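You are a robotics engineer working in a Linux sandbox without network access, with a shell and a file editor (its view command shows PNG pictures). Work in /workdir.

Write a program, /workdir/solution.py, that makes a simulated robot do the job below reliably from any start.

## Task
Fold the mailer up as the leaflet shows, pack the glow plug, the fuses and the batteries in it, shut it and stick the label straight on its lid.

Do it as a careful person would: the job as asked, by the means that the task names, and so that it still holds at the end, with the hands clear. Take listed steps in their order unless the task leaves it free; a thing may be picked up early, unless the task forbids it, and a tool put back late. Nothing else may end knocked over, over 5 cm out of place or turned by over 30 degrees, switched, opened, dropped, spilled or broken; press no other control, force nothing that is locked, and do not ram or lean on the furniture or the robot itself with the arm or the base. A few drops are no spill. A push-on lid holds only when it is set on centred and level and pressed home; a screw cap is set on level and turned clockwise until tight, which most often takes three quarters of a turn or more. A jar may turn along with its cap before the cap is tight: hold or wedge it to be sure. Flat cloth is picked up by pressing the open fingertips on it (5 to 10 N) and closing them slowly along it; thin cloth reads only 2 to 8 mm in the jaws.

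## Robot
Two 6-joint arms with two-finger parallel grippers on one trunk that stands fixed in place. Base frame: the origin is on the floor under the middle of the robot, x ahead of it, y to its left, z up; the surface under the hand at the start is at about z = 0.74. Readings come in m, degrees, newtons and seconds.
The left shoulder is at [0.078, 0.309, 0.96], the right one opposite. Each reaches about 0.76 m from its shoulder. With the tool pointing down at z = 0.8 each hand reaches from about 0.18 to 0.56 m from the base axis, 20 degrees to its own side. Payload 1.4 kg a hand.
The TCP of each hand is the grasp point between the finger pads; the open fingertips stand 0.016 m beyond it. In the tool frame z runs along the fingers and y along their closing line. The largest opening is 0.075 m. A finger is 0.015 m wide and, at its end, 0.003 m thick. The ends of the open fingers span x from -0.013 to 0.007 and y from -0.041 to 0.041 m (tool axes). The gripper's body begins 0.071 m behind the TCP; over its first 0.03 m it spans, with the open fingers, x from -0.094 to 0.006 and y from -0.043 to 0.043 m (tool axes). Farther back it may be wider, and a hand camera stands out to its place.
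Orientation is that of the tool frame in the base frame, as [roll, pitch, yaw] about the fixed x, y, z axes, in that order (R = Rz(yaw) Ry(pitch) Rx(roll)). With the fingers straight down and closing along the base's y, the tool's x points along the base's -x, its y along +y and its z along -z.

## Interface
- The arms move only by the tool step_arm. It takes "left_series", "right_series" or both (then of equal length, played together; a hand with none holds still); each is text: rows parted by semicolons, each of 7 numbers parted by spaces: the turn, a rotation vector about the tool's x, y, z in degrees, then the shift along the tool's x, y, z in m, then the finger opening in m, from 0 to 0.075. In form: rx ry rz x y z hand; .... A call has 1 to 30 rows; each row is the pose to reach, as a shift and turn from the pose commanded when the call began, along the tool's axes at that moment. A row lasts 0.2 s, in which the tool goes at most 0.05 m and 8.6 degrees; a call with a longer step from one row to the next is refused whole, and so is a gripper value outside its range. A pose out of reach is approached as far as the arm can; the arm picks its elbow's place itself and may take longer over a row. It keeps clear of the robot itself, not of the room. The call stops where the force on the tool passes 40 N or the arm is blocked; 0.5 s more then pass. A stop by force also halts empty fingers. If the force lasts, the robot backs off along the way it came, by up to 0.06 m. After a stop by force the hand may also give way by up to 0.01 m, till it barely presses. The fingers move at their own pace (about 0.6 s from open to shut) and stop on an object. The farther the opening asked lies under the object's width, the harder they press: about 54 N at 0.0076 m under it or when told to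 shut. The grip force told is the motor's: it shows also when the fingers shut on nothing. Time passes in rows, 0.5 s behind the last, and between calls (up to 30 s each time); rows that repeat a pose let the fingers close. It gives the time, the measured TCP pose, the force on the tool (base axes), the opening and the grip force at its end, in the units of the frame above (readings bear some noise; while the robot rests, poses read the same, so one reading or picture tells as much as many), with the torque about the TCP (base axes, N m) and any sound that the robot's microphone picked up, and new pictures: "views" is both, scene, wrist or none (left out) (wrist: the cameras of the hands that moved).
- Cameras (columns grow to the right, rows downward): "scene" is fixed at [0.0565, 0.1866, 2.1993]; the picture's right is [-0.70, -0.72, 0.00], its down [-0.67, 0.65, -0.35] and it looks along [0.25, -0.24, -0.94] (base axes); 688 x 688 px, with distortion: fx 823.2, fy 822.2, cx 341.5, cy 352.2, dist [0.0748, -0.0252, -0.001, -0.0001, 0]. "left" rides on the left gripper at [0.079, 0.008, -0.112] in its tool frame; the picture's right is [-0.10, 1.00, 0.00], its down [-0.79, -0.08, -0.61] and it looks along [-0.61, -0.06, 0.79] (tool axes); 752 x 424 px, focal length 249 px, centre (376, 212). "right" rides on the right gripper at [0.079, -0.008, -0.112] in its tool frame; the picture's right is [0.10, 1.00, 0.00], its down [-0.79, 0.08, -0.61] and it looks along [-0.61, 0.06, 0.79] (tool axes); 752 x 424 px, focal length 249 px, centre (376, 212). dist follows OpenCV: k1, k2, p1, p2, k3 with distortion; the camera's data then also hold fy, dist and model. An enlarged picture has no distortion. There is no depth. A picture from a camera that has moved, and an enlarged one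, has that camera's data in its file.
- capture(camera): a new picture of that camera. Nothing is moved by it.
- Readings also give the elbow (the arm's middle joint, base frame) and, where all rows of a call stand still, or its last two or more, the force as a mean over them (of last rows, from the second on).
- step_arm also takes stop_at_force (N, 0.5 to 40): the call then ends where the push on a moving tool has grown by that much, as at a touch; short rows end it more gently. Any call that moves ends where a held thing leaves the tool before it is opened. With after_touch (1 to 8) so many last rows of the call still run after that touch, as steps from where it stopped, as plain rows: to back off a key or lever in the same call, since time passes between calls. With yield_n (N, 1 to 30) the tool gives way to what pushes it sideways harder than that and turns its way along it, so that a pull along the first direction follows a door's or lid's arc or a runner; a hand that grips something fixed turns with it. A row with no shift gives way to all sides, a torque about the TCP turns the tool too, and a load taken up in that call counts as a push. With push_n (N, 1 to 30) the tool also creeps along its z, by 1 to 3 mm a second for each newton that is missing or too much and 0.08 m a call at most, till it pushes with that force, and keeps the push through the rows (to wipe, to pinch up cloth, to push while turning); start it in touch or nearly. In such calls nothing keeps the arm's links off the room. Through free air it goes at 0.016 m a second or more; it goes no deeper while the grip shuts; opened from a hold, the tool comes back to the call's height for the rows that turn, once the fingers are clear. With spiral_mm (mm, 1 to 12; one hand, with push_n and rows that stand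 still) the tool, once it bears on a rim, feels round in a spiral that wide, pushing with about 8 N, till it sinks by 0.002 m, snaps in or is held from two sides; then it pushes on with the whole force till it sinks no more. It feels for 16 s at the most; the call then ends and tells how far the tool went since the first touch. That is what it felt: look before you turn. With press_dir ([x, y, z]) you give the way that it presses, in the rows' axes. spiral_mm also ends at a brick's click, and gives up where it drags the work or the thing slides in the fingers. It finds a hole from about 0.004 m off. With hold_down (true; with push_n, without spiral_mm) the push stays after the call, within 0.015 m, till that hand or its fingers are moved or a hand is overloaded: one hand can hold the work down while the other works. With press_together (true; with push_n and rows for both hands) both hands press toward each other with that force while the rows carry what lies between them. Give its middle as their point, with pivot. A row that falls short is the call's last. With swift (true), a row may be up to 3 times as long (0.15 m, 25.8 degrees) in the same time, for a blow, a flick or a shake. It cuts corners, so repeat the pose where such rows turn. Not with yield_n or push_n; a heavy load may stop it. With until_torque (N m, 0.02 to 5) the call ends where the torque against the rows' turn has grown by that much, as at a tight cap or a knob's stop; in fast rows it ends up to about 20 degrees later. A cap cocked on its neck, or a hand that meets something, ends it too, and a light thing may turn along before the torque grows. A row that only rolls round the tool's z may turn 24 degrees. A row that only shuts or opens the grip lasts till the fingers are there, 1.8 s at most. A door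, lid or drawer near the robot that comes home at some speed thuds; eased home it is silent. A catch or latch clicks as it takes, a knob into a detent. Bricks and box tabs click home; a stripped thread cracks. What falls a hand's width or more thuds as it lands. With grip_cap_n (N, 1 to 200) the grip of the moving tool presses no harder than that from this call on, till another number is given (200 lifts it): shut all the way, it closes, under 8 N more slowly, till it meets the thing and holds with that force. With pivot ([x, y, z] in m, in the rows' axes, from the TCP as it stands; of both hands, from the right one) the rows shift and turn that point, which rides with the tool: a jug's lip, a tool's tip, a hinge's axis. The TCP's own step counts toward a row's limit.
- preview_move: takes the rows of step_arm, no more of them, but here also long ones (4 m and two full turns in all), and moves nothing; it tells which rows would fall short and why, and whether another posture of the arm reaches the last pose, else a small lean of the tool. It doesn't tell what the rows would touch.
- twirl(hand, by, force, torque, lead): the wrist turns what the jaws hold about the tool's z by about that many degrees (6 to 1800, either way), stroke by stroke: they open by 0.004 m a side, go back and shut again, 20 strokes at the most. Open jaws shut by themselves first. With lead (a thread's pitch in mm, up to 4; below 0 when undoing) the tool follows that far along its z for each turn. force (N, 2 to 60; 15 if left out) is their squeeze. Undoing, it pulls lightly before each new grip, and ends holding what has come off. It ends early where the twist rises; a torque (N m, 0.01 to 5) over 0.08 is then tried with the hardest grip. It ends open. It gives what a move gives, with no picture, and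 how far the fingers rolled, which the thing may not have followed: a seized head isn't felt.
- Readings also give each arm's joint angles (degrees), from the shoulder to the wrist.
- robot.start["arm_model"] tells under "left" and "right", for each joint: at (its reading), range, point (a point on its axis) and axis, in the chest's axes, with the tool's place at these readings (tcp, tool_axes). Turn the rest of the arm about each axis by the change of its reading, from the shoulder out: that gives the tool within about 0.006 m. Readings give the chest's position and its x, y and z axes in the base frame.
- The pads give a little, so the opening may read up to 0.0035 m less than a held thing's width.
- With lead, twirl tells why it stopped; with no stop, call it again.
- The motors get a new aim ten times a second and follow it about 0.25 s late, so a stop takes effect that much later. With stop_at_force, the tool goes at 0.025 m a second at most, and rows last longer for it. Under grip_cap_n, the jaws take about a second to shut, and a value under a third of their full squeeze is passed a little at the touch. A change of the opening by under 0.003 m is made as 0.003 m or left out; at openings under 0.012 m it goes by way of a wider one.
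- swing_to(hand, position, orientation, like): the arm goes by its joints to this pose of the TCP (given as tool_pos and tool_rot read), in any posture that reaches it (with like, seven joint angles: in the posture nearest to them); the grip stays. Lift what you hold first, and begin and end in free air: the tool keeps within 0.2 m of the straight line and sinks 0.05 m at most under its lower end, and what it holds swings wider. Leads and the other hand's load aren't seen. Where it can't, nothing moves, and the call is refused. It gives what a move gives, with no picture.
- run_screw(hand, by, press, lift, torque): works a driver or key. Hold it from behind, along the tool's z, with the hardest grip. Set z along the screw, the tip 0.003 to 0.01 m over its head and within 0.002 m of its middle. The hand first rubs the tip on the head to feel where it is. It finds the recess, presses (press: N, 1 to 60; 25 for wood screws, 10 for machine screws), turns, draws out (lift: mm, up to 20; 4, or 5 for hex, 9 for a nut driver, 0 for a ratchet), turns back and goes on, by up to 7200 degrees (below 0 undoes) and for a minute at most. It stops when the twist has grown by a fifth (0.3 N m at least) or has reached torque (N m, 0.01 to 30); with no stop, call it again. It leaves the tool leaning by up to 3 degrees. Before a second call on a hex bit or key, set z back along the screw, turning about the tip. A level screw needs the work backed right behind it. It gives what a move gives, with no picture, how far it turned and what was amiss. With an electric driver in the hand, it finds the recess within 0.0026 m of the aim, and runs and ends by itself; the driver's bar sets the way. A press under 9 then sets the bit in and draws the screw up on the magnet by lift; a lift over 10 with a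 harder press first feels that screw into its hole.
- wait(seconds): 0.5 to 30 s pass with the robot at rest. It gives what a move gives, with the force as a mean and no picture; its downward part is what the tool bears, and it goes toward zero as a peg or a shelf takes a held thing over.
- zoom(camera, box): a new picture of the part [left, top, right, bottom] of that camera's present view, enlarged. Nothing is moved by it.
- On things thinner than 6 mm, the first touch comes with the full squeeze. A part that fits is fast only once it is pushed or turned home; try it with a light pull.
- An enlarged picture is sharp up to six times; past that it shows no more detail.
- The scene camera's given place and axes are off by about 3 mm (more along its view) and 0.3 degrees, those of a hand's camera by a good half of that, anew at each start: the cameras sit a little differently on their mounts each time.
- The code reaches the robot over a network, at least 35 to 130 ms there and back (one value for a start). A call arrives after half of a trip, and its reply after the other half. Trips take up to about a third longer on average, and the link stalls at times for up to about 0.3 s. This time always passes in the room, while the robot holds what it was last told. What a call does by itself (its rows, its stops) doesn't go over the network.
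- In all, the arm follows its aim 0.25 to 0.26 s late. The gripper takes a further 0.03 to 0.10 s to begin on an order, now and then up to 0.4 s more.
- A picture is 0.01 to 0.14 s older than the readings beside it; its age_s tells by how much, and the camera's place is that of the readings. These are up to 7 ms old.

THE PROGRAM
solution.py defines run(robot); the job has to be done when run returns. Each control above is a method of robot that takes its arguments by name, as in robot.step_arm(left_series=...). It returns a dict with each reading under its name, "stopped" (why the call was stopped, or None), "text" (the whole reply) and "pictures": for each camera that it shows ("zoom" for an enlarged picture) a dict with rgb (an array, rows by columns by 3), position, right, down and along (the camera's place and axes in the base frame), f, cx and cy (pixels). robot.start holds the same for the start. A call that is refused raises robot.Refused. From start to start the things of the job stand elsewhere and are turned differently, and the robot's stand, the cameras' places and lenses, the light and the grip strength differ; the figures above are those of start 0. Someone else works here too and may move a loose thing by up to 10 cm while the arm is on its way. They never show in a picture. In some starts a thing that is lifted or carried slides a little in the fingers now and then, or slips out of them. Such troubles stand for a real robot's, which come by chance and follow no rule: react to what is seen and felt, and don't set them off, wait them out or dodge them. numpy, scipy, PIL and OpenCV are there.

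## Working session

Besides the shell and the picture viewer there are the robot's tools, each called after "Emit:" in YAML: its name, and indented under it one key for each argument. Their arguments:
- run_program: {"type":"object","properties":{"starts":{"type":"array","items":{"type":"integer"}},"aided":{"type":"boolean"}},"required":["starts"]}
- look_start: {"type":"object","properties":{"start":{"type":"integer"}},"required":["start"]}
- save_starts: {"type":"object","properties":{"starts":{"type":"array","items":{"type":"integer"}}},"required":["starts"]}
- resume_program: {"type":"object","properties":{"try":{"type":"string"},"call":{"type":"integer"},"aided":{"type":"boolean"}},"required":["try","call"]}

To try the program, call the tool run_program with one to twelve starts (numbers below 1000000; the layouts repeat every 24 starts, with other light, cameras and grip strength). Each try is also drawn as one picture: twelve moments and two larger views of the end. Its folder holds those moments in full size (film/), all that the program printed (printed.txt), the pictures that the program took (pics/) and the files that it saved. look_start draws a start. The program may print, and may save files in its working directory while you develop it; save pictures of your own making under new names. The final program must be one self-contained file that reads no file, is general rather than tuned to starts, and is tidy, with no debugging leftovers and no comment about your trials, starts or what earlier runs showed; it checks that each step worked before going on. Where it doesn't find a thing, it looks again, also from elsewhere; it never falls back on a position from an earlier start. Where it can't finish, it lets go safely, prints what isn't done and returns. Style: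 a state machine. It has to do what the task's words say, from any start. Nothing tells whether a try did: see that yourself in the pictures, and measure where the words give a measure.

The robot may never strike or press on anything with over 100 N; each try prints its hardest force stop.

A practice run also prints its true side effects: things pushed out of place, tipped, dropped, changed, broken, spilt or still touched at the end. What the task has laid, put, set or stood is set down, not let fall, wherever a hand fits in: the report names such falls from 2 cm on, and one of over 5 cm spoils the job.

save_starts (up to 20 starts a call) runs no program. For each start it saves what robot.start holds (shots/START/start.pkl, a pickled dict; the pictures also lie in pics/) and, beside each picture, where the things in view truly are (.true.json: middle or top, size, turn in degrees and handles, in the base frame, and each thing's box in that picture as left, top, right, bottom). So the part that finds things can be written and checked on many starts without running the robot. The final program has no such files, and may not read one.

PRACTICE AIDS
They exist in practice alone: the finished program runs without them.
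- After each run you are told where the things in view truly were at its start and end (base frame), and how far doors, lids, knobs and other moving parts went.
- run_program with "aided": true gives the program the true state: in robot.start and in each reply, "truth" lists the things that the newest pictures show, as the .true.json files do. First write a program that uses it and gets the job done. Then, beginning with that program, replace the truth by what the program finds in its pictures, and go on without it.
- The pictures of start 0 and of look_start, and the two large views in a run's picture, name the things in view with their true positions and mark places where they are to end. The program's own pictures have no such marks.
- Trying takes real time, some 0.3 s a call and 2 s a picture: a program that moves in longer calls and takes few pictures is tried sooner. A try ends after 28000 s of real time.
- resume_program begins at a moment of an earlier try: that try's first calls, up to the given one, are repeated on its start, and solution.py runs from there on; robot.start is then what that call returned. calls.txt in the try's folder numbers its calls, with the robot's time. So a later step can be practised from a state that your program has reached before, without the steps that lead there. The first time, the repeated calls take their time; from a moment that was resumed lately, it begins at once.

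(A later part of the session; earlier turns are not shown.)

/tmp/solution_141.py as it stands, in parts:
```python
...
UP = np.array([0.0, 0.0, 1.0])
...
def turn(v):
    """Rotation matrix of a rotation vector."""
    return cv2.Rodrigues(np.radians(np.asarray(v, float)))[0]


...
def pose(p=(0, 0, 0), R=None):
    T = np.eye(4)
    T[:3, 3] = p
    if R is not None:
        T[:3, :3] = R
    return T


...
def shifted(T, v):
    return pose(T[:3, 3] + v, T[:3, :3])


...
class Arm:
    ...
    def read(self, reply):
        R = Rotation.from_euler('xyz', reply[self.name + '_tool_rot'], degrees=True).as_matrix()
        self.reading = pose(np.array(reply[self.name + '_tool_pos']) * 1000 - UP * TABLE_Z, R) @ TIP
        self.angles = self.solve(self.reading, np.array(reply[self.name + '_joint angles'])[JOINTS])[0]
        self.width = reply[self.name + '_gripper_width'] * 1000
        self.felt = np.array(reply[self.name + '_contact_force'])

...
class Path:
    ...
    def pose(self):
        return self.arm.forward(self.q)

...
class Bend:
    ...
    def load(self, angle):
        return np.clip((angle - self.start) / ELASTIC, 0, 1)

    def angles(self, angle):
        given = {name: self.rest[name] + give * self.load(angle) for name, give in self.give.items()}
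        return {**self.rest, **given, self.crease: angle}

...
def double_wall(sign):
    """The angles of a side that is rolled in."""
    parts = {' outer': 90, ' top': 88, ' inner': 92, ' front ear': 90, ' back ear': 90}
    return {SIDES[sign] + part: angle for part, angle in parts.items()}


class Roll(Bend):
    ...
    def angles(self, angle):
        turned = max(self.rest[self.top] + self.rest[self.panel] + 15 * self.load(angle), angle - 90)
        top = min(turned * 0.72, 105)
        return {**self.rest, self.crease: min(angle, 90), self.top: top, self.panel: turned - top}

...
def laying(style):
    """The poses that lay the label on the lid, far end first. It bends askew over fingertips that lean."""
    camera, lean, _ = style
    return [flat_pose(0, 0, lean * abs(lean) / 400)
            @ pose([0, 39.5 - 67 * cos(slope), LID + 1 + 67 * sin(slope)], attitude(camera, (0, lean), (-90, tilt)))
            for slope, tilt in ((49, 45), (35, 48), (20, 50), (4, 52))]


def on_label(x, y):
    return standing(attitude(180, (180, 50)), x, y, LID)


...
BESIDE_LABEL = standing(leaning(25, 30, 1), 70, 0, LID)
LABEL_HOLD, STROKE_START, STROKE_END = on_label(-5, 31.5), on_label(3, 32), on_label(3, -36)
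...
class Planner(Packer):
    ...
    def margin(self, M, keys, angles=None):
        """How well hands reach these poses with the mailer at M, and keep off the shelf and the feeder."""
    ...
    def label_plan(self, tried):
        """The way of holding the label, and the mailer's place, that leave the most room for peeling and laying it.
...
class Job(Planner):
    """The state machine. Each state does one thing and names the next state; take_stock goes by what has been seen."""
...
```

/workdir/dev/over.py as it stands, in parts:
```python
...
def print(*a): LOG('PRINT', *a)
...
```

View /workdir/runs/141_start1028/film.png

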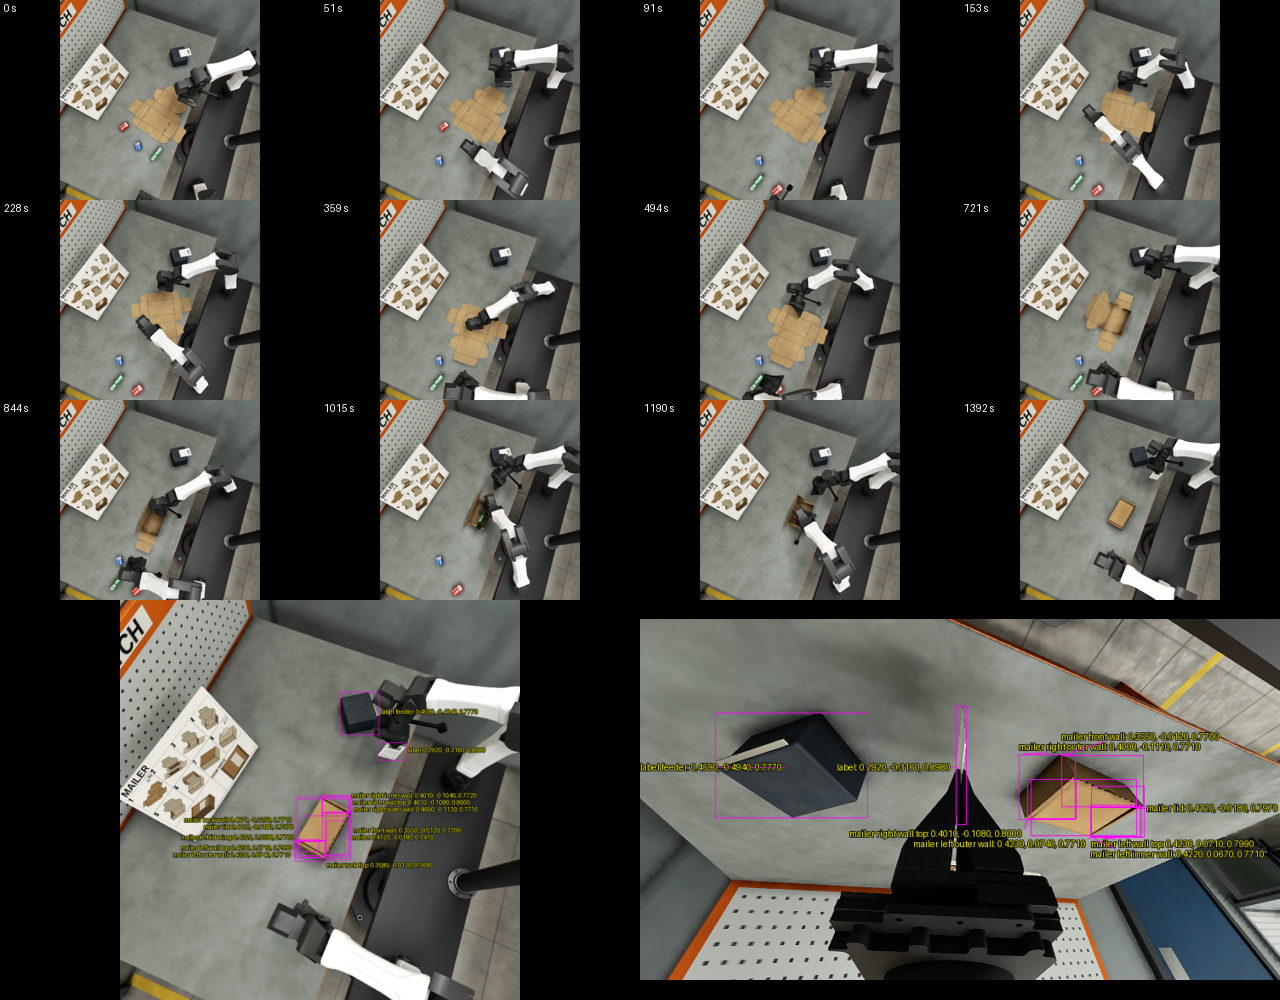

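```bash
cd /workdir && sed -n 1,215p src/40_skills.py
```

```text
# ---------------------------------------------------------------- skills

HOLD = 22           # the force with which a hand holds the mailer down
DRAG = 10           # that with which a fingertip bears on what it drags
CLAMPED = 81        # at this angle of the front and the back wall, their ears still clear a side that is not yet raised
FLAP_STOP = 116     # at this angle the flap meets the folded wings


def shelf_distance(X):
    """How near points come to the shelf that the robot's arms stand on."""
    return np.max([X[:, 0] - 155, abs(X[:, 1]) - 425, X[:, 2] - 170], 0).min()


def apart(X, Y):
    return cKDTree(X).query(Y)[0].min()


def longest(tracks):
    """Of hands, each with a track, the first with the longest one."""
    arm, track = max(tracks, key=lambda entry: len(entry[1]))
    if len(track) < 2:
        raise Trouble('the mailer is out of reach')
    return arm, track


class Worker:
    """The movements that the job is made of. Poses are given in the mailer's frame."""

    def __init__(self, robot):
        self.rig = Rig(robot)
        self.left, self.right = self.rig.arms['left'], self.rig.arms['right']
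        self.hand = {1: self.right, -1: self.left}
        self.mailer = Tracker(self.rig)
        self.angles = self.mailer.angles
        self.cartons, self.label = goods(), Label()
        self.things = self.cartons + [self.label]
        self.tabs = Counter()               # by a side's sign: how many of its two tabs have clicked home
        self.front_enough = 70              # the angle that the front wall has to keep
        self.wings_enough = 86              # from this angle on, a wing is expected to slip inside its wall
        self.near, self.far = 348, 625      # from where to where ahead of the robot the table is known to be free

    def at(self, T):
        return self.mailer.M @ T

    def way(self, v):
        return self.mailer.M[:3, :3] @ v

    def where(self, arm):
        return inv(self.mailer.M) @ arm.true_pose()

    @staticmethod
    def up(arm, height):
        """The path on which a hand eases off and rises to a height."""
        path = Path(arm).by(NO_FORCE, rows=1 + int(np.linalg.norm(arm.force) > 8))
        rise = height - path.pose[2, 3]
        return path.by(UP * rise, within=np.inf) if rise > 3 else path

    def room(self, X, but=None):
        """How near points come to the robot's own shelf or the things on the table."""
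        things = [thing.distance(X).min() for thing in self.things if thing.T is not None and thing is not but]
        return min([shelf_distance(X)] + things)

    def clearance(self, arm, poses, shape=None, but=None):
        """How near a hand in these poses comes to the mailer or to anything else."""
        X = np.vstack([arm.body(T, shape) for T in poses])
        return min(self.room(X, but), card_distance(self.angles, apply(inv(self.mailer.M), X)))

    def other(self, arm):
        return self.left if arm is self.right else self.right

    def nearest_first(self):
        return (self.left, self.right) if self.mailer.M[1, 3] > 0 else (self.right, self.left)

    def route(self, arm, T, height=80, alone=True):
        """A path that rises to a height and goes on to a pose of the base frame, by a detour where it must."""
        other = self.other(arm).body(self.other(arm).true_pose())

        def room(poses):
            hands = [apart(arm.body(step), other) - 14 for step in poses if alone]
            return min([self.clearance(arm, poses)] + hands)

        start = self.up(arm, height).pose
        enough = min(22, room([start, T]) - 3)
        detours = [(0, 0, 0), (0, 0, 70), (-70, 0, 30), (-110, 0, 90), (-40, 0, 150), (0, 90 * arm.side, 20), self.way([0, -110, 0])]
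        hub = pose([330, 260 * arm.side, 150], blend(start, T, 0.5)[:3, :3])
        ways = [(start, shifted(start, a), *via, shifted(T, b), T) for a in detours for b in detours for via in ([], [hub])]
        paths = []
        for way in sorted(ways, key=lambda way: sum(gap(*leg)[0] for leg in zip(way, way[1:]))):
            path = self.up(arm, height).grip(0)
            first = len(path.rows) - 1
            if all(max(gap(start, step)) <= 1 or arm.posture(step) is not None for step in way):
                for step in way:
                    if max(gap(path.pose, step)) > 1.5:
                        path.swing(step)
                paths.append((room([arm.forward(row[0]) for row in path.rows[first:]]), path))
                if paths[-1][0] >= enough:
                    break
        LOG(*['   !route', arm.name, max(p[0] for p in paths), enough, start[:3, 3], T[:3, 3], who()]) if paths and max(p[0] for p in paths) < enough else 0
        if not paths:
            raise OutOfReach(arm)
        return max(paths, key=lambda entry: entry[0])[1]

    def go(self, *goals, height=80, **options):
        """Takes hands to poses of the base frame. One waits for the other as long as it takes to keep them apart."""
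        paths = [self.route(arm, T, height, len(goals) == 1) for arm, T in goals]
        if len(paths) == 2:
            tracks = [[path.arm.body(path.arm.forward(row[0])) for row in path.rows] for path in paths]

            def merit(delay):
                n = max(map(len, tracks)) + abs(delay)
                rows = [np.clip(np.arange(n) - max(0, way * delay), 0, len(track) - 1) for track, way in zip(tracks, (1, -1))]
                return min(45, *[apart(tracks[0][i], tracks[1][j]) for i, j in zip(*rows)]) - abs(delay) / 10

            delay = max((0, 4, -4, 9, -9, len(tracks[1]), -len(tracks[0])), key=merit)
            paths[delay < 0].rows[:0] = paths[delay < 0].rows[:1] * abs(delay)
        self.rig.play(*paths, **options)
        self.rig.rest()
        for arm, T in goals:
            if arm.slack or gap(arm.true_pose(), T)[0] > 12:
                LOG('RESYNC', arm.name, arm.slack, (arm.true_pose() - T)[:3, 3])
                self.rig.swing_to(arm, arm.aim - arm.offset)

    def park(self, *arms, beyond=()):
        """Takes hands out to their own sides, beyond the mailer and these poses, from where their cameras overlook it."""
        y = np.clip([T[1, 3] for T in (self.mailer.M, *beyond)], -130, 160)
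        self.go(*[(arm, pose([300, arm.side * (305 + max(arm.side * y)), 190], attitude(165 * arm.side, (150 * arm.side, 12))))
                  for arm in arms])

    def look(self):
        """Checks the mailer's place and creases with the hands' cameras."""
        if not self.mailer.observe(*map(self.rig.picture, HANDS)):
            raise Trouble('the mailer is not to be seen')

    def review(self, *creases):
        """Looks at the whole mailer from both sides, with an open mind about these creases."""
        self.park(self.left, self.right)
        self.mailer.expect({name: self.angles[name] for name in creases}, UNSURE)
        self.look()

    def approach(self, height, *goals, **options):
        """Takes hands to this height above their places and looks; again if the mailer has been moved."""
        for _ in range(3):
            before = self.mailer.M
            self.go(*[(arm, self.at(raised(T, height))) for arm, T in goals], height=max(height, 80), **options)
            self.look()
            if max(gap(before, self.mailer.M)) < 15:
                return
        raise Trouble('the mailer does not lie still')

    def hold(self, arm, T, force, against=NO_FORCE):
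        """A hand comes down on the card and presses."""
        def bear(path, load):
            self.rig.play(path.to(T, load, rows=2))
            if abs(arm.true_pose()[2, 3] - T[2, 3]) > 14:
                raise Trouble('the %s hand does not rest on the card' % arm.name)

        T, against = self.at(T), self.way(against)
        bear(Path(arm).grip(0).to(shifted(T, UP * 12), rows=3).dwell().to(T, -UP * 2, rows=2).dwell(), (against - UP * force) / 2)
        excess = np.clip(arm.felt[2] - force / 2, -4, 10)
        bear(Path(arm), against - UP * (force - excess))
        REP('hold', arm)

    def pinch(self, arm, T, depth=45, force=30):
        """Takes a panel between the fingers."""
        self.rig.play(Path(arm).grip(30).to(self.at(shifted(T, -T[:3, 2] * depth)), rows=2).to(self.at(T), step=15))
        self.rig.settle(arm, self.at(T), 2.5)
        self.rig.play(Path(arm).grip(0).dwell(3), grip_cap_n=force)
        REP('pinched', arm)
        if arm.width < 1:
            raise Trouble('the fingers missed the card')

    def unpinch(self, arm):
        path = Path(arm).to(arm.true_pose(), rows=2).grip(30).dwell(3)
        self.rig.play(path.by(-path.pose[:3, 2] * 60), grip_cap_n=200)

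    def clamp(self, arm, sign):
        """Takes hold of the front and the back wall by the ears at one side, and draws them nearly upright."""
        bias = 1
        for _ in range(6):
            walls = np.array([self.angles[name] for name in WALLS])
            reach = next((r for r in range(35, 45) if on_ears(self.angles, sign, r)[1] < OPEN), 45)
            path = Path(arm)
            for t in np.r_[0, 0, np.linspace(0, 1, 9)]:
                T, opening = on_ears({**self.angles, **dict(zip(WALLS, walls + t * (CLAMPED + 2 - walls)))}, sign, reach)
                above = not path.rows
                path.grip(opening).to(self.at(shifted(T, [0, bias, 10 * above])), -UP * min(18, 2 * len(path.rows)), rows=1 + 2 * above)
            self.rig.play(path.dwell())
            self.mailer.expect(dict.fromkeys(WALLS, CLAMPED), UNSURE)
            self.look()
            REP('clamped r%d est %.1f %.1f' % (reach, self.angles['front'], self.angles['back']), arm)
            front, back = (self.angles[name] for name in WALLS)
            if reach < 39 and abs(front - back) < 7 and abs(front + back - 2 * CLAMPED) < 14:
                return
            bias += np.clip(0.25 * (front - back), -2.5, 2.5) * (reach < 39)
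            self.rig.play(self.up(arm, 80))
            self.mailer.expect({name: min(self.angles[name], 76) for name in WALLS}, 6)
            self.look()
        raise Trouble('the front and the back wall do not come upright')

    def set_walls(self, move, goal):
        """The holding hand takes the front and the back wall from where they were last seen to this angle."""
        holder, wanted = self.hand[-move.sign], dict.fromkeys(WALLS, goal)
        if move.holding == 'pinch':
            self.rig.play(Path(holder).by(NO_FORCE, force=self.way([0, goal - 90, -16]), rows=2))
            return
        now, then = (ear_spots(angles, -move.sign) for angles in (self.angles, {**self.angles, **wanted}))
        spans = [(back - front)[1:] for front, back in (now, then)]
        R = turn(np.array([np.clip(bearing(spans[1]) - bearing(spans[0]), -6, 6), 0, 0]))
        T = self.at(pose(then.mean(0) - R @ now.mean(0), R) @ inv(self.mailer.M) @ holder.forward(holder.aim))
        change = np.linalg.norm(spans[1]) - np.linalg.norm(spans[0])
        LOG('   set_walls roll %.1f change %.1f' % (bearing(spans[1]) - bearing(spans[0]), change))
        opening = max(holder.opening + change * (abs(change) > 1.5), 13)
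        self.rig.play(Path(holder).grip(opening).to(T, holder.force, rows=3).dwell())
```

```bash
cd /workdir && cat src/50_plan.py; ls dev; ls runs/141_start1028; cat dev/dryall.sh
```

```text
# ---------------------------------------------------------------- room to work in

CLOSING_PLACE = flat_pose(420, -10, -90)
AMPLE, ENOUGH = 24, 11              # the margin that a move is planned with, and that it is still made with


def legs(*stops):
    """Poses, close together, that lead from each stop to the next."""
    poses = [stops[0]]
    for A, B in zip(stops, stops[1:]):
        distance, angle = gap(A, B)
        poses += [blend(A, B, t) for t in np.linspace(0, 1, int(np.ceil(max(distance / 22, angle / 6) - 0.05)) + 1)[1:]]
    return poses


def card_points(angles, poses):
    """Points on the edges of the mailer in each of these poses."""
    X = edge_places(angles, slice(None, None, 4), np.zeros(len(EDGE_PANEL[::4])))[0]
    return np.array([apply(M, X) for M in poses])


class Planner(Packer):
    """Finds the places at which the mailer can be worked on, and the ways to get it there and the cartons out of the way."""

    def __init__(self, robot):
        super().__init__(robot)
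        self.side = 1           # where the lid lies while the front and the back wall are raised
        self.sites = {}         # by the name of a move: the mailer's place for it, and the points that it sweeps

    def swept(self, M, keys, angles):
        return np.vstack([self.hand[sign].body(M @ T) for sign, T in keys] + [card_points(angles, [M])[0]])

    def margin(self, M, keys, angles=None):
        """How well hands reach these poses with the mailer at M, and keep off the shelf and the feeder."""
        margins = []
        for sign, T in keys:
            arm = self.hand[sign]
            q = arm.posture(M @ T)
            if q is None:
                return -100
            margins.append(3 * np.minimum(q - arm.low, arm.high - q).min())
        X = self.swept(M, keys, angles or self.angles)
        return min(*margins, shelf_distance(X), self.label.distance(X).min())

    def site(self, moves, places, start):
        """The place at which the most of these moves can be made in a row, and their number."""
        def merit(M):
            margins = []
            for move in moves:
                margins.append(self.margin(M, move.keys, move.bend.rest))
                if margins[-1] < AMPLE:
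                    break
            good = [margin for margin in margins if margin >= AMPLE]
            distance, angle = gap(start, M)
            return len(good), min(good + [45] if good else margins) - distance / 12 - angle

        (count, _), M = max(((merit(M), M) for M in places), key=lambda entry: entry[0])
        return M, max(count, 1)

    def plan(self):
        """Chooses the mailer's places for all moves up to the rolled sides."""
        M = self.mailer.M
        self.near, self.far = min(self.near, M[0, 3] - 30), max(self.far, card_points(self.angles, [M])[..., 0].max() + 5)
        options = []
        for side in (1, -1):
            moves, angles = rehearse(self.angles, lambda angles: wall_move(angles, side, self.front_enough))
            places = [flat_pose(405, y, 90 - 90 * side) for y in range(-80, 161, 20)]
            first, count = self.site(moves, places, M) if moves else (M, 0)
            options.append(((count, -gap(M, first)[1]), side, moves, places))
        _, self.side, moves, places = max(options, key=lambda option: option[0])
        if moves:
            angles['back'] = min(angles['back'], 57)        # the lid's weight draws it back
        stages = [(moves, places), (rehearse(angles, lambda angles: ear_move(angles) or side_move(angles))[0],
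                                    [flat_pose(x, y, -90) for x in (400, 420) for y in range(40, 201, 20)])]
        for moves, places in stages:
            while moves:
                goal, count = self.site(moves, places, M)
                way = card_points(moves[0].bend.rest, self.course(M, goal, moves[0].bend.rest)).reshape(-1, 3)
                for move in moves[:count]:
                    X = np.vstack([way, self.swept(goal, move.keys, move.bend.rest)])
                    self.sites[move.name], way = (goal, X[X[:, 2] < 50]), way[:0]
                LOG('site', goal[:2, 3], bearing(goal[:3, 0]), [(short(move.bend.crease), move.goal, int(self.margin(goal, move.keys, move.bend.rest))) for move in moves[:count]])
                M, moves = goal, moves[count:]

    def course(self, M, goal, angles):
        """The mailer's poses on its way to a goal. Without a handle it slides or turns, and turns only where there is room."""
        def about(pivot):
            return [T @ inv(MIDDLE) for T in legs(start, pose(pivot, start[:3, :3]), pose(pivot, end[:3, :3]), end)]

        if has_handle(angles):
            return legs(M, goal)
        start, end = M @ MIDDLE, goal @ MIDDLE
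        distance, angle = gap(M, goal)
        if angle < (12 if distance > 25 else 4):
            return legs(M, shifted(M, (goal - M)[:3, 3]))
        pivots = [T[:3, 3] for T in (start, end) if 380 < T[0, 3] < 475 and -60 < T[1, 3] < 170]
        options = []
        for pivot in pivots + [(x, y, 0) for x in (390, 415, 440, 465) for y in range(-40, 161, 25)]:
            poses = about(pivot)
            X = card_points(angles, poses)
            lack = (np.maximum(0, 28 - self.label.distance(X).min(1)) + np.maximum(0, X[..., 0].max(1) - self.far)
                    + np.maximum(0, 160 - X[..., 0].min(1)))
            slides = [np.linalg.norm(T[:3, 3] - pivot) > 14 for T in (start, end)]
            options.append((len(poses) + 12 * sum(slides) + lack.sum() / 2, poses if slides[0] else about(start[:3, 3])))
        return min(options, key=lambda option: option[0])[1]

    def in_the_way(self, X):
        return [carton for carton in self.cartons if not carton.packed and carton.T is not None and carton.distance(X).min() < 24]

    def way_out(self, carton, zone, later):
        """What it costs to get a carton out of a zone, and better out of a later one too; and the action that does it.

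        It is dragged, or lifted if another one lies in its way.
        """
        card = card_points(self.angles, [self.mailer.M])[0]
        others = np.vstack([other.rim() for other in self.cartons if other is not carton and other.T is not None] + [UP * 1000])
        least = [min(limit, carton.distance(X).min() - 1) for X, limit in ((card, 6), (others, 12))]
        options = []
        for x in range(int(np.clip(carton.T[0, 3], 310, 365)), 580, 22):
            for y in range(170, 525, 22):
                way = legs(carton.T, pose([x, y, carton.height], carton.T[:3, :3]))
                near = [np.array([carton.distance(X, T).min() for T in way]) for X in (card, others)]
                if len(way) > 1 and near[0].min() >= max(least[0], 0.5):
                    lacks = [(38 - carton.distance(X, way[-1]).min()) * weight for X, weight in ((zone, 30), (later, 5), (others, 10))]
                    blocked = near[1].min() < least[1]
                    options.append((22 * len(way) + np.maximum(lacks, 0).sum() + 300 * blocked, blocked, way))
        for cost, blocked, way in sorted(options, key=lambda option: option[0])[:40]:
            if blocked and (G := self.carton_grasp(carton, carton.T, way[-1])) is not None:
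                LOG('lift', carton.name, way[0][:2, 3], way[-1][:2, 3], round(cost))
                return cost, lambda: self.pick(carton, G, way[-1])
            if self.carton_grasp(carton, way[-1]) is not None and (poses := self.dragging(carton, way)):
                LOG('drag', carton.name, way[0][:2, 3], way[-1][:2, 3], round(cost), 'blocked' * int(blocked))
                return cost + 300 * blocked, lambda: self.drag(carton, poses)
        return np.inf, None

    def label_plan(self, tried):
        """The way of holding the label, and the mailer's place, that leave the most room for peeling and laying it.

        The ways that have been tried in vain count for less.
        """
        M, options = self.mailer.M, []
        places = [M] + [pose([425, y, 0], M[:3, :3]) for y in (0, -45, -90, -130)]
        for style in [(camera, lean, tilt) for tilt in (56, 45, 35) for camera in (180, 0) for lean in (0, 20, -20, 40, -40)]:
            poses = [self.label.T @ stage[end][0] for stage in peeling(style) for end in (0, -1)]
            postures = [self.right.posture(T) for T in poses]
            if any(q is None for q in postures):
                continue
            reach = min(3 * np.minimum(postures - self.right.low, self.right.high - postures).min(),
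                        shelf_distance(np.vstack([self.right.body(T, HAND_POINTS * [1, 1.35, 1]) for T in poses])))
            keys = [(1, T) for T in laying(style)[::3] + [shifted(laying(style)[0], UP * 45), BESIDE_LABEL]]
            keys += [(-1, T) for T in (STROKE_START, STROKE_END, shifted(STROKE_START, UP * 60))]
            hands = apart(self.left.body(M @ LABEL_HOLD), self.right.body(M @ laying(style)[-1]))
            for place in places:
                cost = gap(M, place)[0] / 25 + abs(style[1]) / 8 + (56 - style[2]) ** 2 / 40 + 3 * tried.count(style)
                options.append((min(reach, self.margin(place, keys), hands - 25, 30) - cost, style, place))
        if not options:
            raise Trouble('the label is out of reach')
        LOG('label plan', max(options, key=lambda option: option[0])[:2])
        return max(options, key=lambda option: option[0])[1:]
a.png
an3.py
an4.py
an6.py
b.png
b.sh
cal.pkl
chk.py
dry.py
dryall.sh
dryr.py
drysum.sh
e1.py
e2.py
e3.py
e4.py
e5.py
e6.py
e7.py
e8.py
e9.py
ed.py
elb.sh
ends.py
harv.py
k.py
ld.py
lg.sh
lga.sh
lgb.sh
lib.py
lint.py
lk.sh
m0.png
m1.png
m2.png
m3.png
mk.py
mont.py
ob.py
ob2.py
off.py
ov.sh
over.py
pic.py
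r1.py
rect.py
replay.py
rmap.py
rolls.sh
rv.sh
sheet.py
t.sh
t1.py
t10.py
t11.py
t12.py
t13.py
t14.py
t15.py
t16.py
t17.py
t18.py
t19.py
t2.py
t20.py
t21.py
t22.py
t23.py
t24.py
t25.py
t26.py
t27.py
t28.py
t29.py
t3.py
t30.py
t31.py
t32.py
t33.py
t34.py
t35.py
t36.py
t37.py
t38.py
t39.py
t4.py
t40.py
t41.py
t42.py
t43.py
t44.py
t45.py
t46.py
t47.py
t48.py
t5.py
t6.py
t60.py
t7.py
t8.py
t9.py
tr.sh
v.sh
vis.py
vt.py
w.sh
warn.py
wv.sh
x1.py
x10.py
x11.py
x12.py
x13.py
x14.py
x15.py
x16.py
x17.py
x18.py
x19.py
x2.py
x20.py
x21.py
x22.py
x23.py
x24.py
x3.py
x30.py
x31.py
x4.py
x5.py
x6.py
x7.py
x8.py
x9.py
x9b.py
calls.txt
film
film.png
pics
printed.txt
solution.py
#!/bin/bash
cd /workdir; export OMP_NUM_THREADS=1 OPENBLAS_NUM_THREADS=1
cp solution.py /tmp/sol_dry.py; L=${@:-$(seq 0 23)}
echo $L | tr ' ' '\n' | xargs -P2 -n1 python3 dev/dry.py
```

```bash
cd /workdir && cat src/10_arm.py
```

```text
# ---------------------------------------------------------------- arms

JOINTS = [0, 1, 3, 4, 5, 6]
TIP = pose([1, 0, 16])                                            # the fingertips, seen from the TCP
SERVO_GIVE = np.degrees(1 / np.array([80, 80, 80, 13, 13, 10.0]))   # degrees per N m
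GEAR_GIVE = np.array([0.08, 0.065, 0.065, 0.2, 0.2, 0.2])         # the part that the readings miss
FRICTION = np.array([0.45, 1.1, 0.85, 0.65, 0.65, 0.65])          # how far a joint trails its command
SAG = np.array([0, -0.14, -0.03, 0, 0, 0])
NO_FORCE = np.zeros(3)
OPEN = 75


def finger_points(opening=0.0):
    """Points on the two fingers, in the hand's frame."""
    points = []
    for z in np.arange(0, -72, -1.5):
        back = np.interp(z, [-71, -51, 0], [-96, -56, -6])
        thick = np.interp(z, [-76, -26, -16, 0], [25, 8, 6, 3])
        points += [(x, s * (opening / 2 + t), z) for x in np.linspace(back, 6, 5) for t in (0, thick) for s in (1, -1)]
    return np.array(points)


def hand_parts(opening):
    """Points on each of the convex parts that the gripper is made of."""
    fingers = [finger_points(opening)[side::2] for side in (0, 1)]
    return [BODY_POINTS * [1, 0.8, 1]] + [part for finger in fingers for part in (finger[:160], finger[150:])]


SHUT_FINGERS = finger_points()
BODY_POINTS = np.array([(x, y, z) for x in np.linspace(-95, 5, 8) for y in np.linspace(-46, 46, 7) for z in (-87, -106)])
HAND_POINTS = np.vstack([
    SHUT_FINGERS[::7], BODY_POINTS,
    [(30 * cos(a) - 45, 30 * sin(a), -z) for a in range(0, 360, 45) for z in range(120, 241, 20)],         # motor
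    [(x, y, z) for x in range(0, 101, 20) for y in (-22, 0, 22) for z in (-124, -150)]])                   # camera
UPPER_POINTS = HAND_POINTS[HAND_POINTS[:, 2] < -30]
WRIST = np.array([-45, 0, -185])
WRIST_POINTS = np.array([(x, 32 * cos(a), 32 * sin(a)) for a in range(0, 360, 30) for x in (40, 56, 72, 88)])


def standing(R, x, y, z=0.0, opening=0.0):
    """The pose in which the lowest point of the fingers is at height z."""
    return pose([x, y, z - (finger_points(opening)[:20] @ R[2]).min()], R)


class Arm:
    """Kinematics of one arm, what it was last told, and where it truly is."""

    def __init__(self, name, start):
        model = start['arm_model'][name]
        chest = np.array(start['chest position']) * 1000 - UP * TABLE_Z
        self.name = name
        self.side = 1 if name == 'left' else -1
        self.zero = np.array(model['at'])[JOINTS]
        self.low, self.high = np.array(model['range'])[JOINTS].T
        self.low[2] = max(self.low[2], 34)      # an arm that is nearly stretched does not keep its pose
        self.points = np.array(model['point'])[JOINTS] * 1000 + chest
        self.axes = np.array([unit(a) for a in np.array(model['axis'])[JOINTS]])
        self.end = pose(np.array(model['tcp']) * 1000 + chest, rigid(model['tool_axes'])) @ TIP
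        self.offset = np.zeros(6)       # true joint angles less their readings
        self.trim = np.zeros(6)         # added to the command to take out what is left of the friction
        self.sense = np.zeros(6)        # the way each joint last moved
        self.force = NO_FORCE
        self.shape = HAND_POINTS        # with those of what it carries
        self.read(start)
        self.opening = min(self.width, OPEN)
        self.resign()

    def read(self, reply):
        R = Rotation.from_euler('xyz', reply[self.name + '_tool_rot'], degrees=True).as_matrix()
        self.reading = pose(np.array(reply[self.name + '_tool_pos']) * 1000 - UP * TABLE_Z, R) @ TIP
        self.angles = self.solve(self.reading, np.array(reply[self.name + '_joint angles'])[JOINTS])[0]
        self.width = reply[self.name + '_gripper_width'] * 1000
        self.felt = np.array(reply[self.name + '_contact_force'])

    def resign(self):
        """After a stop of either arm, the robot holds the pose that it reads."""
        self.command, self.force, self.trim = self.reading, NO_FORCE, np.zeros(6)
        self.slack = 0.0        # by how much the command is in doubt, after a stop or rows that fell short
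        self.aim = self.angles + self.offset

    def forward(self, q, jacobian=False):
        T, points, axes = np.eye(4), [], []
        for point, axis, angle in zip(self.points, self.axes, q - self.zero):
            points.append(apply(T, point))
            axes.append(T[:3, :3] @ axis)
            R = turn(axis * angle)
            T = T @ pose(point - R @ point, R)
        T = T @ self.end
        if not jacobian:
            return T
        return T, np.vstack([np.radians(np.cross(axes, T[:3, 3] - points).T), np.transpose(axes)])

    def solve(self, T, q, lever=3.0):
        """Joint angles for a pose, from a guess, and by how much they miss it. A degree counts as lever millimetres."""
        def step_with(J):
            return J.T @ np.linalg.solve(J @ J.T + 0.03 * np.eye(6), error)

        weight = np.repeat([1, lever], 3)
        for _ in range(40):
            F, J = self.forward(q, True)
            error = np.r_[T[:3, 3] - F[:3, 3], turn_of(T[:3, :3] @ F[:3, :3].T)] * weight
            if np.abs(error).max() < 0.02:
                break
            step = step_with(J * weight[:, None])
            stuck = np.where(step < 0, q <= self.low, q >= self.high)
            if stuck.any():
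                step = step_with(J * np.outer(weight, ~stuck))
            last, q = q, np.clip(q + step * min(1, 25 / (np.abs(step).max() + 1e-9)), self.low, self.high)
            if np.abs(q - last).max() < 0.01:
                break
        return q, np.linalg.norm(error)

    def posture(self, T):
        """Joint angles for a pose anywhere, or None if it is out of reach."""
        swing = bearing(T[:3, 3] - self.points[0])
        roll = wrap(swing + 180 - bearing(T[:3, 0]))
        q, miss = self.solve(T, np.array([-self.side * swing, 45, 75, 50, 90, -self.side * np.clip(roll, -110, 110)]))
        return q if miss < 1 and (q > self.low + 2).all() and (q < self.high - 2).all() else None

    def body(self, T, shape=None):
        """Points on the hand in a pose, and on the motor that stands out from its wrist, away from the shoulder."""
        wrist = apply(T, WRIST)
        across = heading(bearing(wrist - self.points[0]) + 90)
        out = unit(np.cross(T[:3, 2], across))
        motor = wrist + WRIST_POINTS @ [out, across, np.cross(out, across)]
        return np.vstack([apply(T, self.shape if shape is None else shape), motor])

    def torques(self, q, force):
        return np.degrees(self.forward(q, True)[1][:3].T @ force) / 1000

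    def true_pose(self, offset=None):
        offset = self.offset if offset is None else offset
        return self.forward(self.angles + offset - GEAR_GIVE * self.torques(self.angles, self.force))

    def order(self, q, force):
        """The pose to command so that the joints come to q while the fingertips push with this force."""
        self.sense = np.clip(self.sense + (q - self.aim) / 0.05, -1, 1)
        self.trim = self.trim * np.exp(-np.abs(q - self.aim).max() / 20)
        self.aim, self.force = q, force
        lead = FRICTION * self.sense + SAG + self.trim + (SERVO_GIVE + GEAR_GIVE) * self.torques(q, force)
        return self.forward(np.clip(q - self.offset + lead, self.low, self.high))


class Path:
    """Rows of one hand: joint angles, the force to push with and the opening."""

    def __init__(self, arm):
        self.arm, self.rows = arm, []
        self.q, self.force, self.opening = arm.aim, arm.force, arm.opening

    @property
    def pose(self):
        return self.arm.forward(self.q)

    def add(self, q, force):
        self.q, self.force = q, force
        self.rows.append((q, force, self.opening))

    def to(self, T, force=NO_FORCE, step=30, rows=1, within=12):
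        """In a straight line. At the end of its reach the hand leans rather than fall short."""
        A, before = self.pose, self.force
        distance, angle = gap(A, T)
        n = int(max(rows, np.ceil(distance / step), np.ceil(angle / 7)))
        for t in np.arange(1, n + 1) / n:
            q, miss = self.arm.solve(blend(A, T, t), self.q, 0.8)
            if miss > within:
                raise OutOfReach(self.arm)
            self.add(q, before + (force - before) * t)
        return self

    def by(self, v, **options):
        return self.to(shifted(self.pose, v), **options)

    def swing(self, T):
        """By the joints, through free air."""
        start, goal = self.q, self.arm.posture(T)
        if goal is None:
            raise OutOfReach(self.arm)
        distance, angle = gap(self.pose, T)
        n = int(max(1, np.ceil(distance / 38), np.ceil(angle / 7), np.ceil(np.abs(goal - start).max() / 9)))
        for t in np.arange(1, n + 1) / n:
            self.add(start + (goal - start) * t, NO_FORCE)
        return self

    def grip(self, opening):
        self.opening = min(opening, OPEN)
        return self

    def dwell(self, rows=1):
        for _ in range(rows):
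            self.add(self.q, self.force)
        return self


class Rig:
    """The robot: plays paths and takes pictures."""

    def __init__(self, robot):
        self.robot = robot
        self.arms = {name: Arm(name, robot.start) for name in HANDS}
        self.clicks = 0     # those heard and not yet accounted for
        self.resting = True

    def take(self, reply):
        for arm in self.arms.values():
            if arm.name + '_tool_pos' in reply:
                arm.read(reply)
        self.clicks += str(reply.get('heard')).count('click')
        return reply

    def play(self, *paths, loaded=False, **options):
        """Plays the paths together. Raises Trouble if the robot stops on the way or, when loaded, loses its load."""
        n, self.resting = max(len(p.rows) for p in paths), False
        arms = [p.dwell(n - len(p.rows)).arm for p in paths]
        rows = [[(p.arm.order(*p.rows[i][:2]), p.rows[i][2]) for p in paths] for i in range(n)]
        while rows:
            rows = self.short_steps(arms, rows)
            series = {arm.name + '_series': '; '.join(self.row_text(arm, *row[k]) for row in rows[:30])
                      for k, arm in enumerate(arms)}
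            reply = self.take(self.robot.step_arm(**series, **options))
            ends = [self.reached(arm, reply) for arm in arms]
            stopped, played = reply['stopped'], min(len(rows), *[row for row, _ in ends])
            for arm, (T, opening), (_, short) in zip(arms, rows[played - 1], ends):
                arm.command = blend(T, arm.reading, short / max(short, gap(T, arm.reading)[0], 1))
                arm.opening, arm.slack = opening, arm.slack + short
            if stopped and 'left the tool' in stopped and not loaded:
                played = min(int(re.search(r'\d+', stopped).group()), len(rows) - 1)
                for arm in arms:
                    arm.command, arm.slack = arm.reading, arm.slack + 1
            elif stopped:
                for arm in self.arms.values():
                    arm.resign()
                    arm.slack = 1.0
                raise Trouble(stopped)
            rows = rows[played:]
            if rows and played < 30 and max(arm.slack for arm in arms) > 25:
                raise Trouble('a hand cannot follow its way')

    @staticmethod
    def reached(arm, reply):
        """The row at which a call has ended if an arm fell short there, and by how much it did."""
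        for key, note in reply.items():
            if 'out of reach' in key and not any(name in key for name in HANDS if name != arm.name):
                short = re.search(r'short by ([\d.]+) m', note)
                return int(re.search(r'\d+', note).group()), 1 + 1000 * float(short.group(1)) if short else 10
        return 30, 0

    @staticmethod
    def short_steps(arms, rows):
        """The same rows, with more between those that lie too far apart."""
        steps, last = [], [arm.command for arm in arms]
        for row in rows:
            parts = max(int(max(d / 44, a / 8)) + 1 for d, a in map(gap, last, [T for T, _ in row]))
            for t in np.arange(1, parts + 1) / parts:
                steps.append([(blend(A, B, t), opening) for A, (B, opening) in zip(last, row)])
            last = [T for T, _ in row]
        return steps

    @staticmethod
    def row_text(arm, T, opening):
        D = TIP @ inv(arm.command) @ T @ inv(TIP)
        return ' '.join('%.5f' % v for v in np.r_[turn_of(D[:3, :3]), D[:3, 3] / 1000, opening / 1000])

    def swing_to(self, arm, q):
        """Moves an arm to joint angles by the robot's own means, after which its command is known."""
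        tool = arm.forward(q) @ inv(TIP)
        self.take(self.robot.swing_to(
            hand=arm.name, position=((tool[:3, 3] + UP * TABLE_Z) / 1000).tolist(),
            orientation=Rotation.from_matrix(tool[:3, :3]).as_euler('xyz', degrees=True).tolist(), like=np.insert(q, 2, 0).tolist()))
        self.resting = False
        self.rest()
        arm.resign()
        arm.command = tool @ TIP

    def settle(self, arm, T, within=1.5, tries=3):
        """Brings a free hand that is near a pose onto it."""
        for _ in range(tries):
            self.rest()
            if gap(arm.true_pose(), T)[0] <= within:
                break
            goal = arm.solve(T, arm.aim)[0]
            lag = arm.aim - (arm.angles + arm.offset)
            arm.trim = np.clip(arm.trim + 0.8 * lag, -1.5, 1.5)
            path = Path(arm)
            path.add(goal, NO_FORCE)
            self.play(path)

    def wait(self, seconds):
        self.take(self.robot.wait(seconds=seconds))

    def rest(self):
        """Waits until the arms have come to rest."""
        for _ in range(4):
            if not self.resting:
                before = np.array([arm.angles for arm in self.arms.values()])
                self.wait(0.5)
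                self.resting = abs(before - [arm.angles for arm in self.arms.values()]).max() < 1.2

    def picture(self, camera):
        self.rest()
        return Picture(self.take(self.robot.capture(camera=camera))['pictures'][camera], camera, self.arms.get(camera))
```

```bash
cd /workdir && cat dev/dry.py | head -90; ls shots | head -50; ls runs/141_start1028/pics | tail -12; sed -n 880,945p runs/141_start1028/calls.txt | awk '{printf "%s %s %s | ", $1,$2,$4}'
```

```text
# runs solution.py against a kinematic stand-in (no physics; looks are skipped)
import sys,os,pickle,glob,json,numpy as np
for n in map(int,sys.argv[1:]):
    d='/tmp/dry/start%d'%n;os.makedirs(d,exist_ok=True);os.chdir(d)
    G={};exec(compile(open('/tmp/sol_dry.py').read(),'solution.py','exec'),G);DEV=G['DEV']
    truth={t['name']:t for f in glob.glob('/workdir/shots/%d/pics/*.true.json'%(n%24)) for t in json.load(open(f))['things']}
    OPEN={'left':75,'right':75}
    class Robot:
        class Refused(Exception): pass
        def __init__(s):
            s.start=pickle.load(open('/workdir/shots/%d/start.pkl'%(n%24),'rb'));s.now={k:v for k,v in s.start.items() if k.startswith(('left_','right_','t'))and k!='text'};s.now['stopped']=None
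        def step_arm(s,**k):
            for h in('left','right'):
                if h+'_series' in k: rows=len(k[h+'_series'].split(';'));OPEN[h]=float(k[h+'_series'].split()[-1])*1000
            if k.get('grip_cap_n')==25: DEV.worker.rig.clicks+=2
            s.now['t']+=.2*rows+.6;return dict(s.now)
        def capture(s,camera): return dict(s.now,pictures=s.start['pictures'])
        def swing_to(s,**k): s.now['t']+=2;return dict(s.now)
        def zoom(s,**k): return dict(s.now)
        def wait(s,**k): return dict(s.now)
    DEV.pics=False;DEV.log=open('log.txt','w');DEV.dry=True
    def take(self,r):
        for a in self.arms.values():
            a.angles=a.aim-a.offset+G['GEAR_GIVE']*a.torques(a.aim,a.force);a.reading=a.forward(a.angles);a.width=max(OPEN[a.name],3);w=DEV.worker
            for c in w.cartons if w else []:
                if OPEN[a.name]==0 and (c.T is not None and np.linalg.norm(c.T[:3,3]-a.true_pose()[:3,3])<7 or w.load and w.load[0] is c and a is w.left): a.width=c.size[1]
        return r
    def sw(self,a,q): a.aim=q+a.offset;a.command=a.forward(q);take(self,None)
    def spot(self,th,p):
        if th.T is None and getattr(th,"dryT",None) is not None: th.T=th.dryT
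        if th.T is None: t=truth[th.name];th.T=G['pose'](np.array(t['centre'])*1000-G['UP']*740,G['turn'](G['UP']*t['yaw']))
        return True
    def inspect(self):
        self.approach(0,(self.left,G['OVERVIEW']))
        for c in self.cartons: c.packed=c.T is None
        return G['pose']([0,-30 if self.attempts['making room inside'] else -5,0])
    def pick(self,c,Gr,rest,pk=G['Packer'].pick): c.dryT=rest;pk(self,c,Gr,rest)
    G['Packer'].pick=pick
    G['Packer'].spot=spot;G['Packer'].inspect=inspect;G['Packer'].label_on_lid=lambda s:np.eye(4);G['Label'].sight=lambda *a:None
    G['Rig'].swing_to=sw;G['Rig'].take=take;G['Worker'].look=lambda *a,**k:None;G['REP']=lambda *a:None;G['Picture'].__init__,pi=(lambda s,d,c,a:pi(s,d,c,a) if DEV.t==0 else None),G['Picture'].__init__
    G['Tracker'].camera,tc=(lambda s,p,x=None:tc(s,p,x) if DEV.t==0 else np.eye(4)),G['Tracker'].camera
    G['run'](Robot())
0
1
10
11
12
13
14
15
16
17
18
19
2
20
21
22
23
3
4
5
6
7
8
9
960_right.json
960_right.png
979_left.json
979_left.png
980_right.json
980_right.png
988_right.json
988_right.png
991_right.json
991_right.png
998_right.json
998_right.png
880 1253.3 capture | 881 1259.0 step_arm | 882 1260.0 wait | 883 1260.1 capture | 884 1260.2 capture | 885 1263.1 step_arm | 886 1264.0 step_arm | 887 1265.8 step_arm | 888 1266.9 wait | 889 1269.4 step_arm | 890 1273.6 step_arm | 891 1276.2 wait | 892 1278.4 step_arm | 893 1280.5 step_arm | 894 1282.3 step_arm | 895 1283.4 wait | 896 1283.4 capture | 897 1283.5 capture | 898 1290.4 step_arm | 899 1291.5 wait | 900 1291.5 capture | 901 1291.6 capture | 902 1294.5 step_arm | 903 1295.4 step_arm | 904 1296.6 step_arm | 905 1297.7 wait | 906 1298.7 step_arm | 907 1303.4 step_arm | 908 1304.2 step_arm | 909 1306.2 step_arm | 910 1309.4 step_arm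 | 911 1311.2 step_arm | 912 1314.7 step_arm | 913 1315.8 wait | 914 1316.7 swing_to | 915 1317.7 wait | 916 1318.8 wait | 917 1319.6 swing_to | 918 1320.6 wait | 919 1320.7 capture | 920 1320.8 capture | 921 1326.8 step_arm | 922 1327.9 wait | 923 1331.1 step_arm | 924 1332.2 wait | 925 1333.2 wait | 926 1335.2 step_arm | 927 1336.3 wait | 928 1336.3 capture | 929 1338.0 step_arm | 930 1339.1 wait | 931 1339.1 capture | 932 1340.6 step_arm | 933 1341.6 wait | 934 1345.0 step_arm | 935 1346.6 step_arm | 936 1350.2 step_arm | 937 1351.3 wait | 938 1351.3 capture | 939 1352.2 step_arm | 940 1353.8 step_arm | 941 1354.6 step_arm | 942 1357.9 step_arm | 943 1359.0 wait | 944 1360.0 wait | 945 1360.1 capture | 
```

```bash
cd /workdir && cat > dev/t61.py <<'E'
import pickle,numpy as np,sys
G={};exec(open('/tmp/solution_141.py').read(),G);globals().update(G)
class R:
    class Refused(Exception): pass
    start=pickle.load(open('/workdir/shots/20/start.pkl','rb'))
j=Job(R())
for s in(1,-1): j.angles.update(double_wall(s))
j.angles.update({'front':90,'back':91,'lid':91,'flap':88,'left wing':99,'right wing':99})
j.label.T=pose([425,-517,75],turn(UP*-54))
for yaw in (-90,-93,-97,-100):
  for x,y in ((412,-18),(420,-10),(405,-25)):
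    j.mailer.place(x,y,yaw)
    M=j.mailer.M
    style,place=j.label_plan([])
    keys = [(1, T) for T in laying(style)[::3] + [shifted(laying(style)[0], UP * 45), BESIDE_LABEL]]
    keys += [(-1, T) for T in (STROKE_START, STROKE_END, shifted(STROKE_START, UP * 60))]
    print(yaw,x,y,style,place[:2,3].round(),[round(j.margin(place,[k])) for k in keys], 'holder',round(j.margin(place,[(-1,shifted(on_label(-100, 45), UP * 60))])), 'atM',[round(j.margin(M,[k])) for k in keys],round(j.margin(M,[(-1,shifted(on_label(-100, 45), UP * 60))])))
E
python3 dev/t61.py
```

```text
-90 412 -18 (180, 0, 56) [ 425. -130.] [21, 19, 21, 116, 115, 164, 99] holder 137 atM [-100, -100, -100, 103, 137, 145, 137] 121
-90 420 -10 (180, 0, 56) [ 425. -130.] [21, 19, 21, 116, 115, 164, 99] holder 137 atM [-100, -100, -100, 111, 135, 142, 135] 120
-90 405 -25 (180, 0, 56) [ 425. -130.] [21, 19, 21, 116, 115, 164, 99] holder 137 atM [-100, -100, -100, 96, 139, 148, 139] 122
-93 412 -18 (180, 0, 56) [ 425. -130.] [10, 7, 10, 109, 104, 158, 87] holder 128 atM [-100, -100, -100, 96, 133, 139, 133] 118
-93 420 -10 (180, 0, 56) [ 425. -130.] [10, 7, 10, 109, 104, 158, 87] holder 128 atM [-100, -100, -100, 104, 131, 137, 131] 118
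-93 405 -25 (180, 0, 56) [ 425. -130.] [10, 7, 10, 109, 104, 158, 87] holder 128 atM [-100, -100, -100, 89, 135, 142, 135] 119
-97 412 -18 (180, 0, 56) [412. -18.] [-100, -100, -100, 88, 128, 132, 128] holder 116 atM [-100, -100, -100, 88, 128, 132, 128] 116
-97 420 -10 (180, 0, 56) [420. -10.] [-100, -100, -100, 96, 126, 130, 126] holder 109 atM [-100, -100, -100, 96, 126, 130, 126] 109
-97 405 -25 (180, 0, 56) [405. -25.] [-100, -100, -100, 81, 129, 134, 129] holder 117 atM [-100, -100, -100, 81, 129, 134, 129] 117
-100 412 -18 (180, 0, 56) [412. -18.] [-100, -100, -100, 82, 124, 128, 124] holder 99 atM [-100, -100, -100, 82, 124, 128, 124] 99
-100 420 -10 (180, 0, 56) [420. -10.] [-100, -100, -100, 90, 123, 126, 123] holder 91 atM [-100, -100, -100, 90, 123, 126, 123] 91
-100 405 -25 (180, 0, 56) [405. -25.] [-100, -100, -100, 75, 125, 129, 125] holder 106 atM [-100, -100, -100, 75, 125, 129, 125] 106
```

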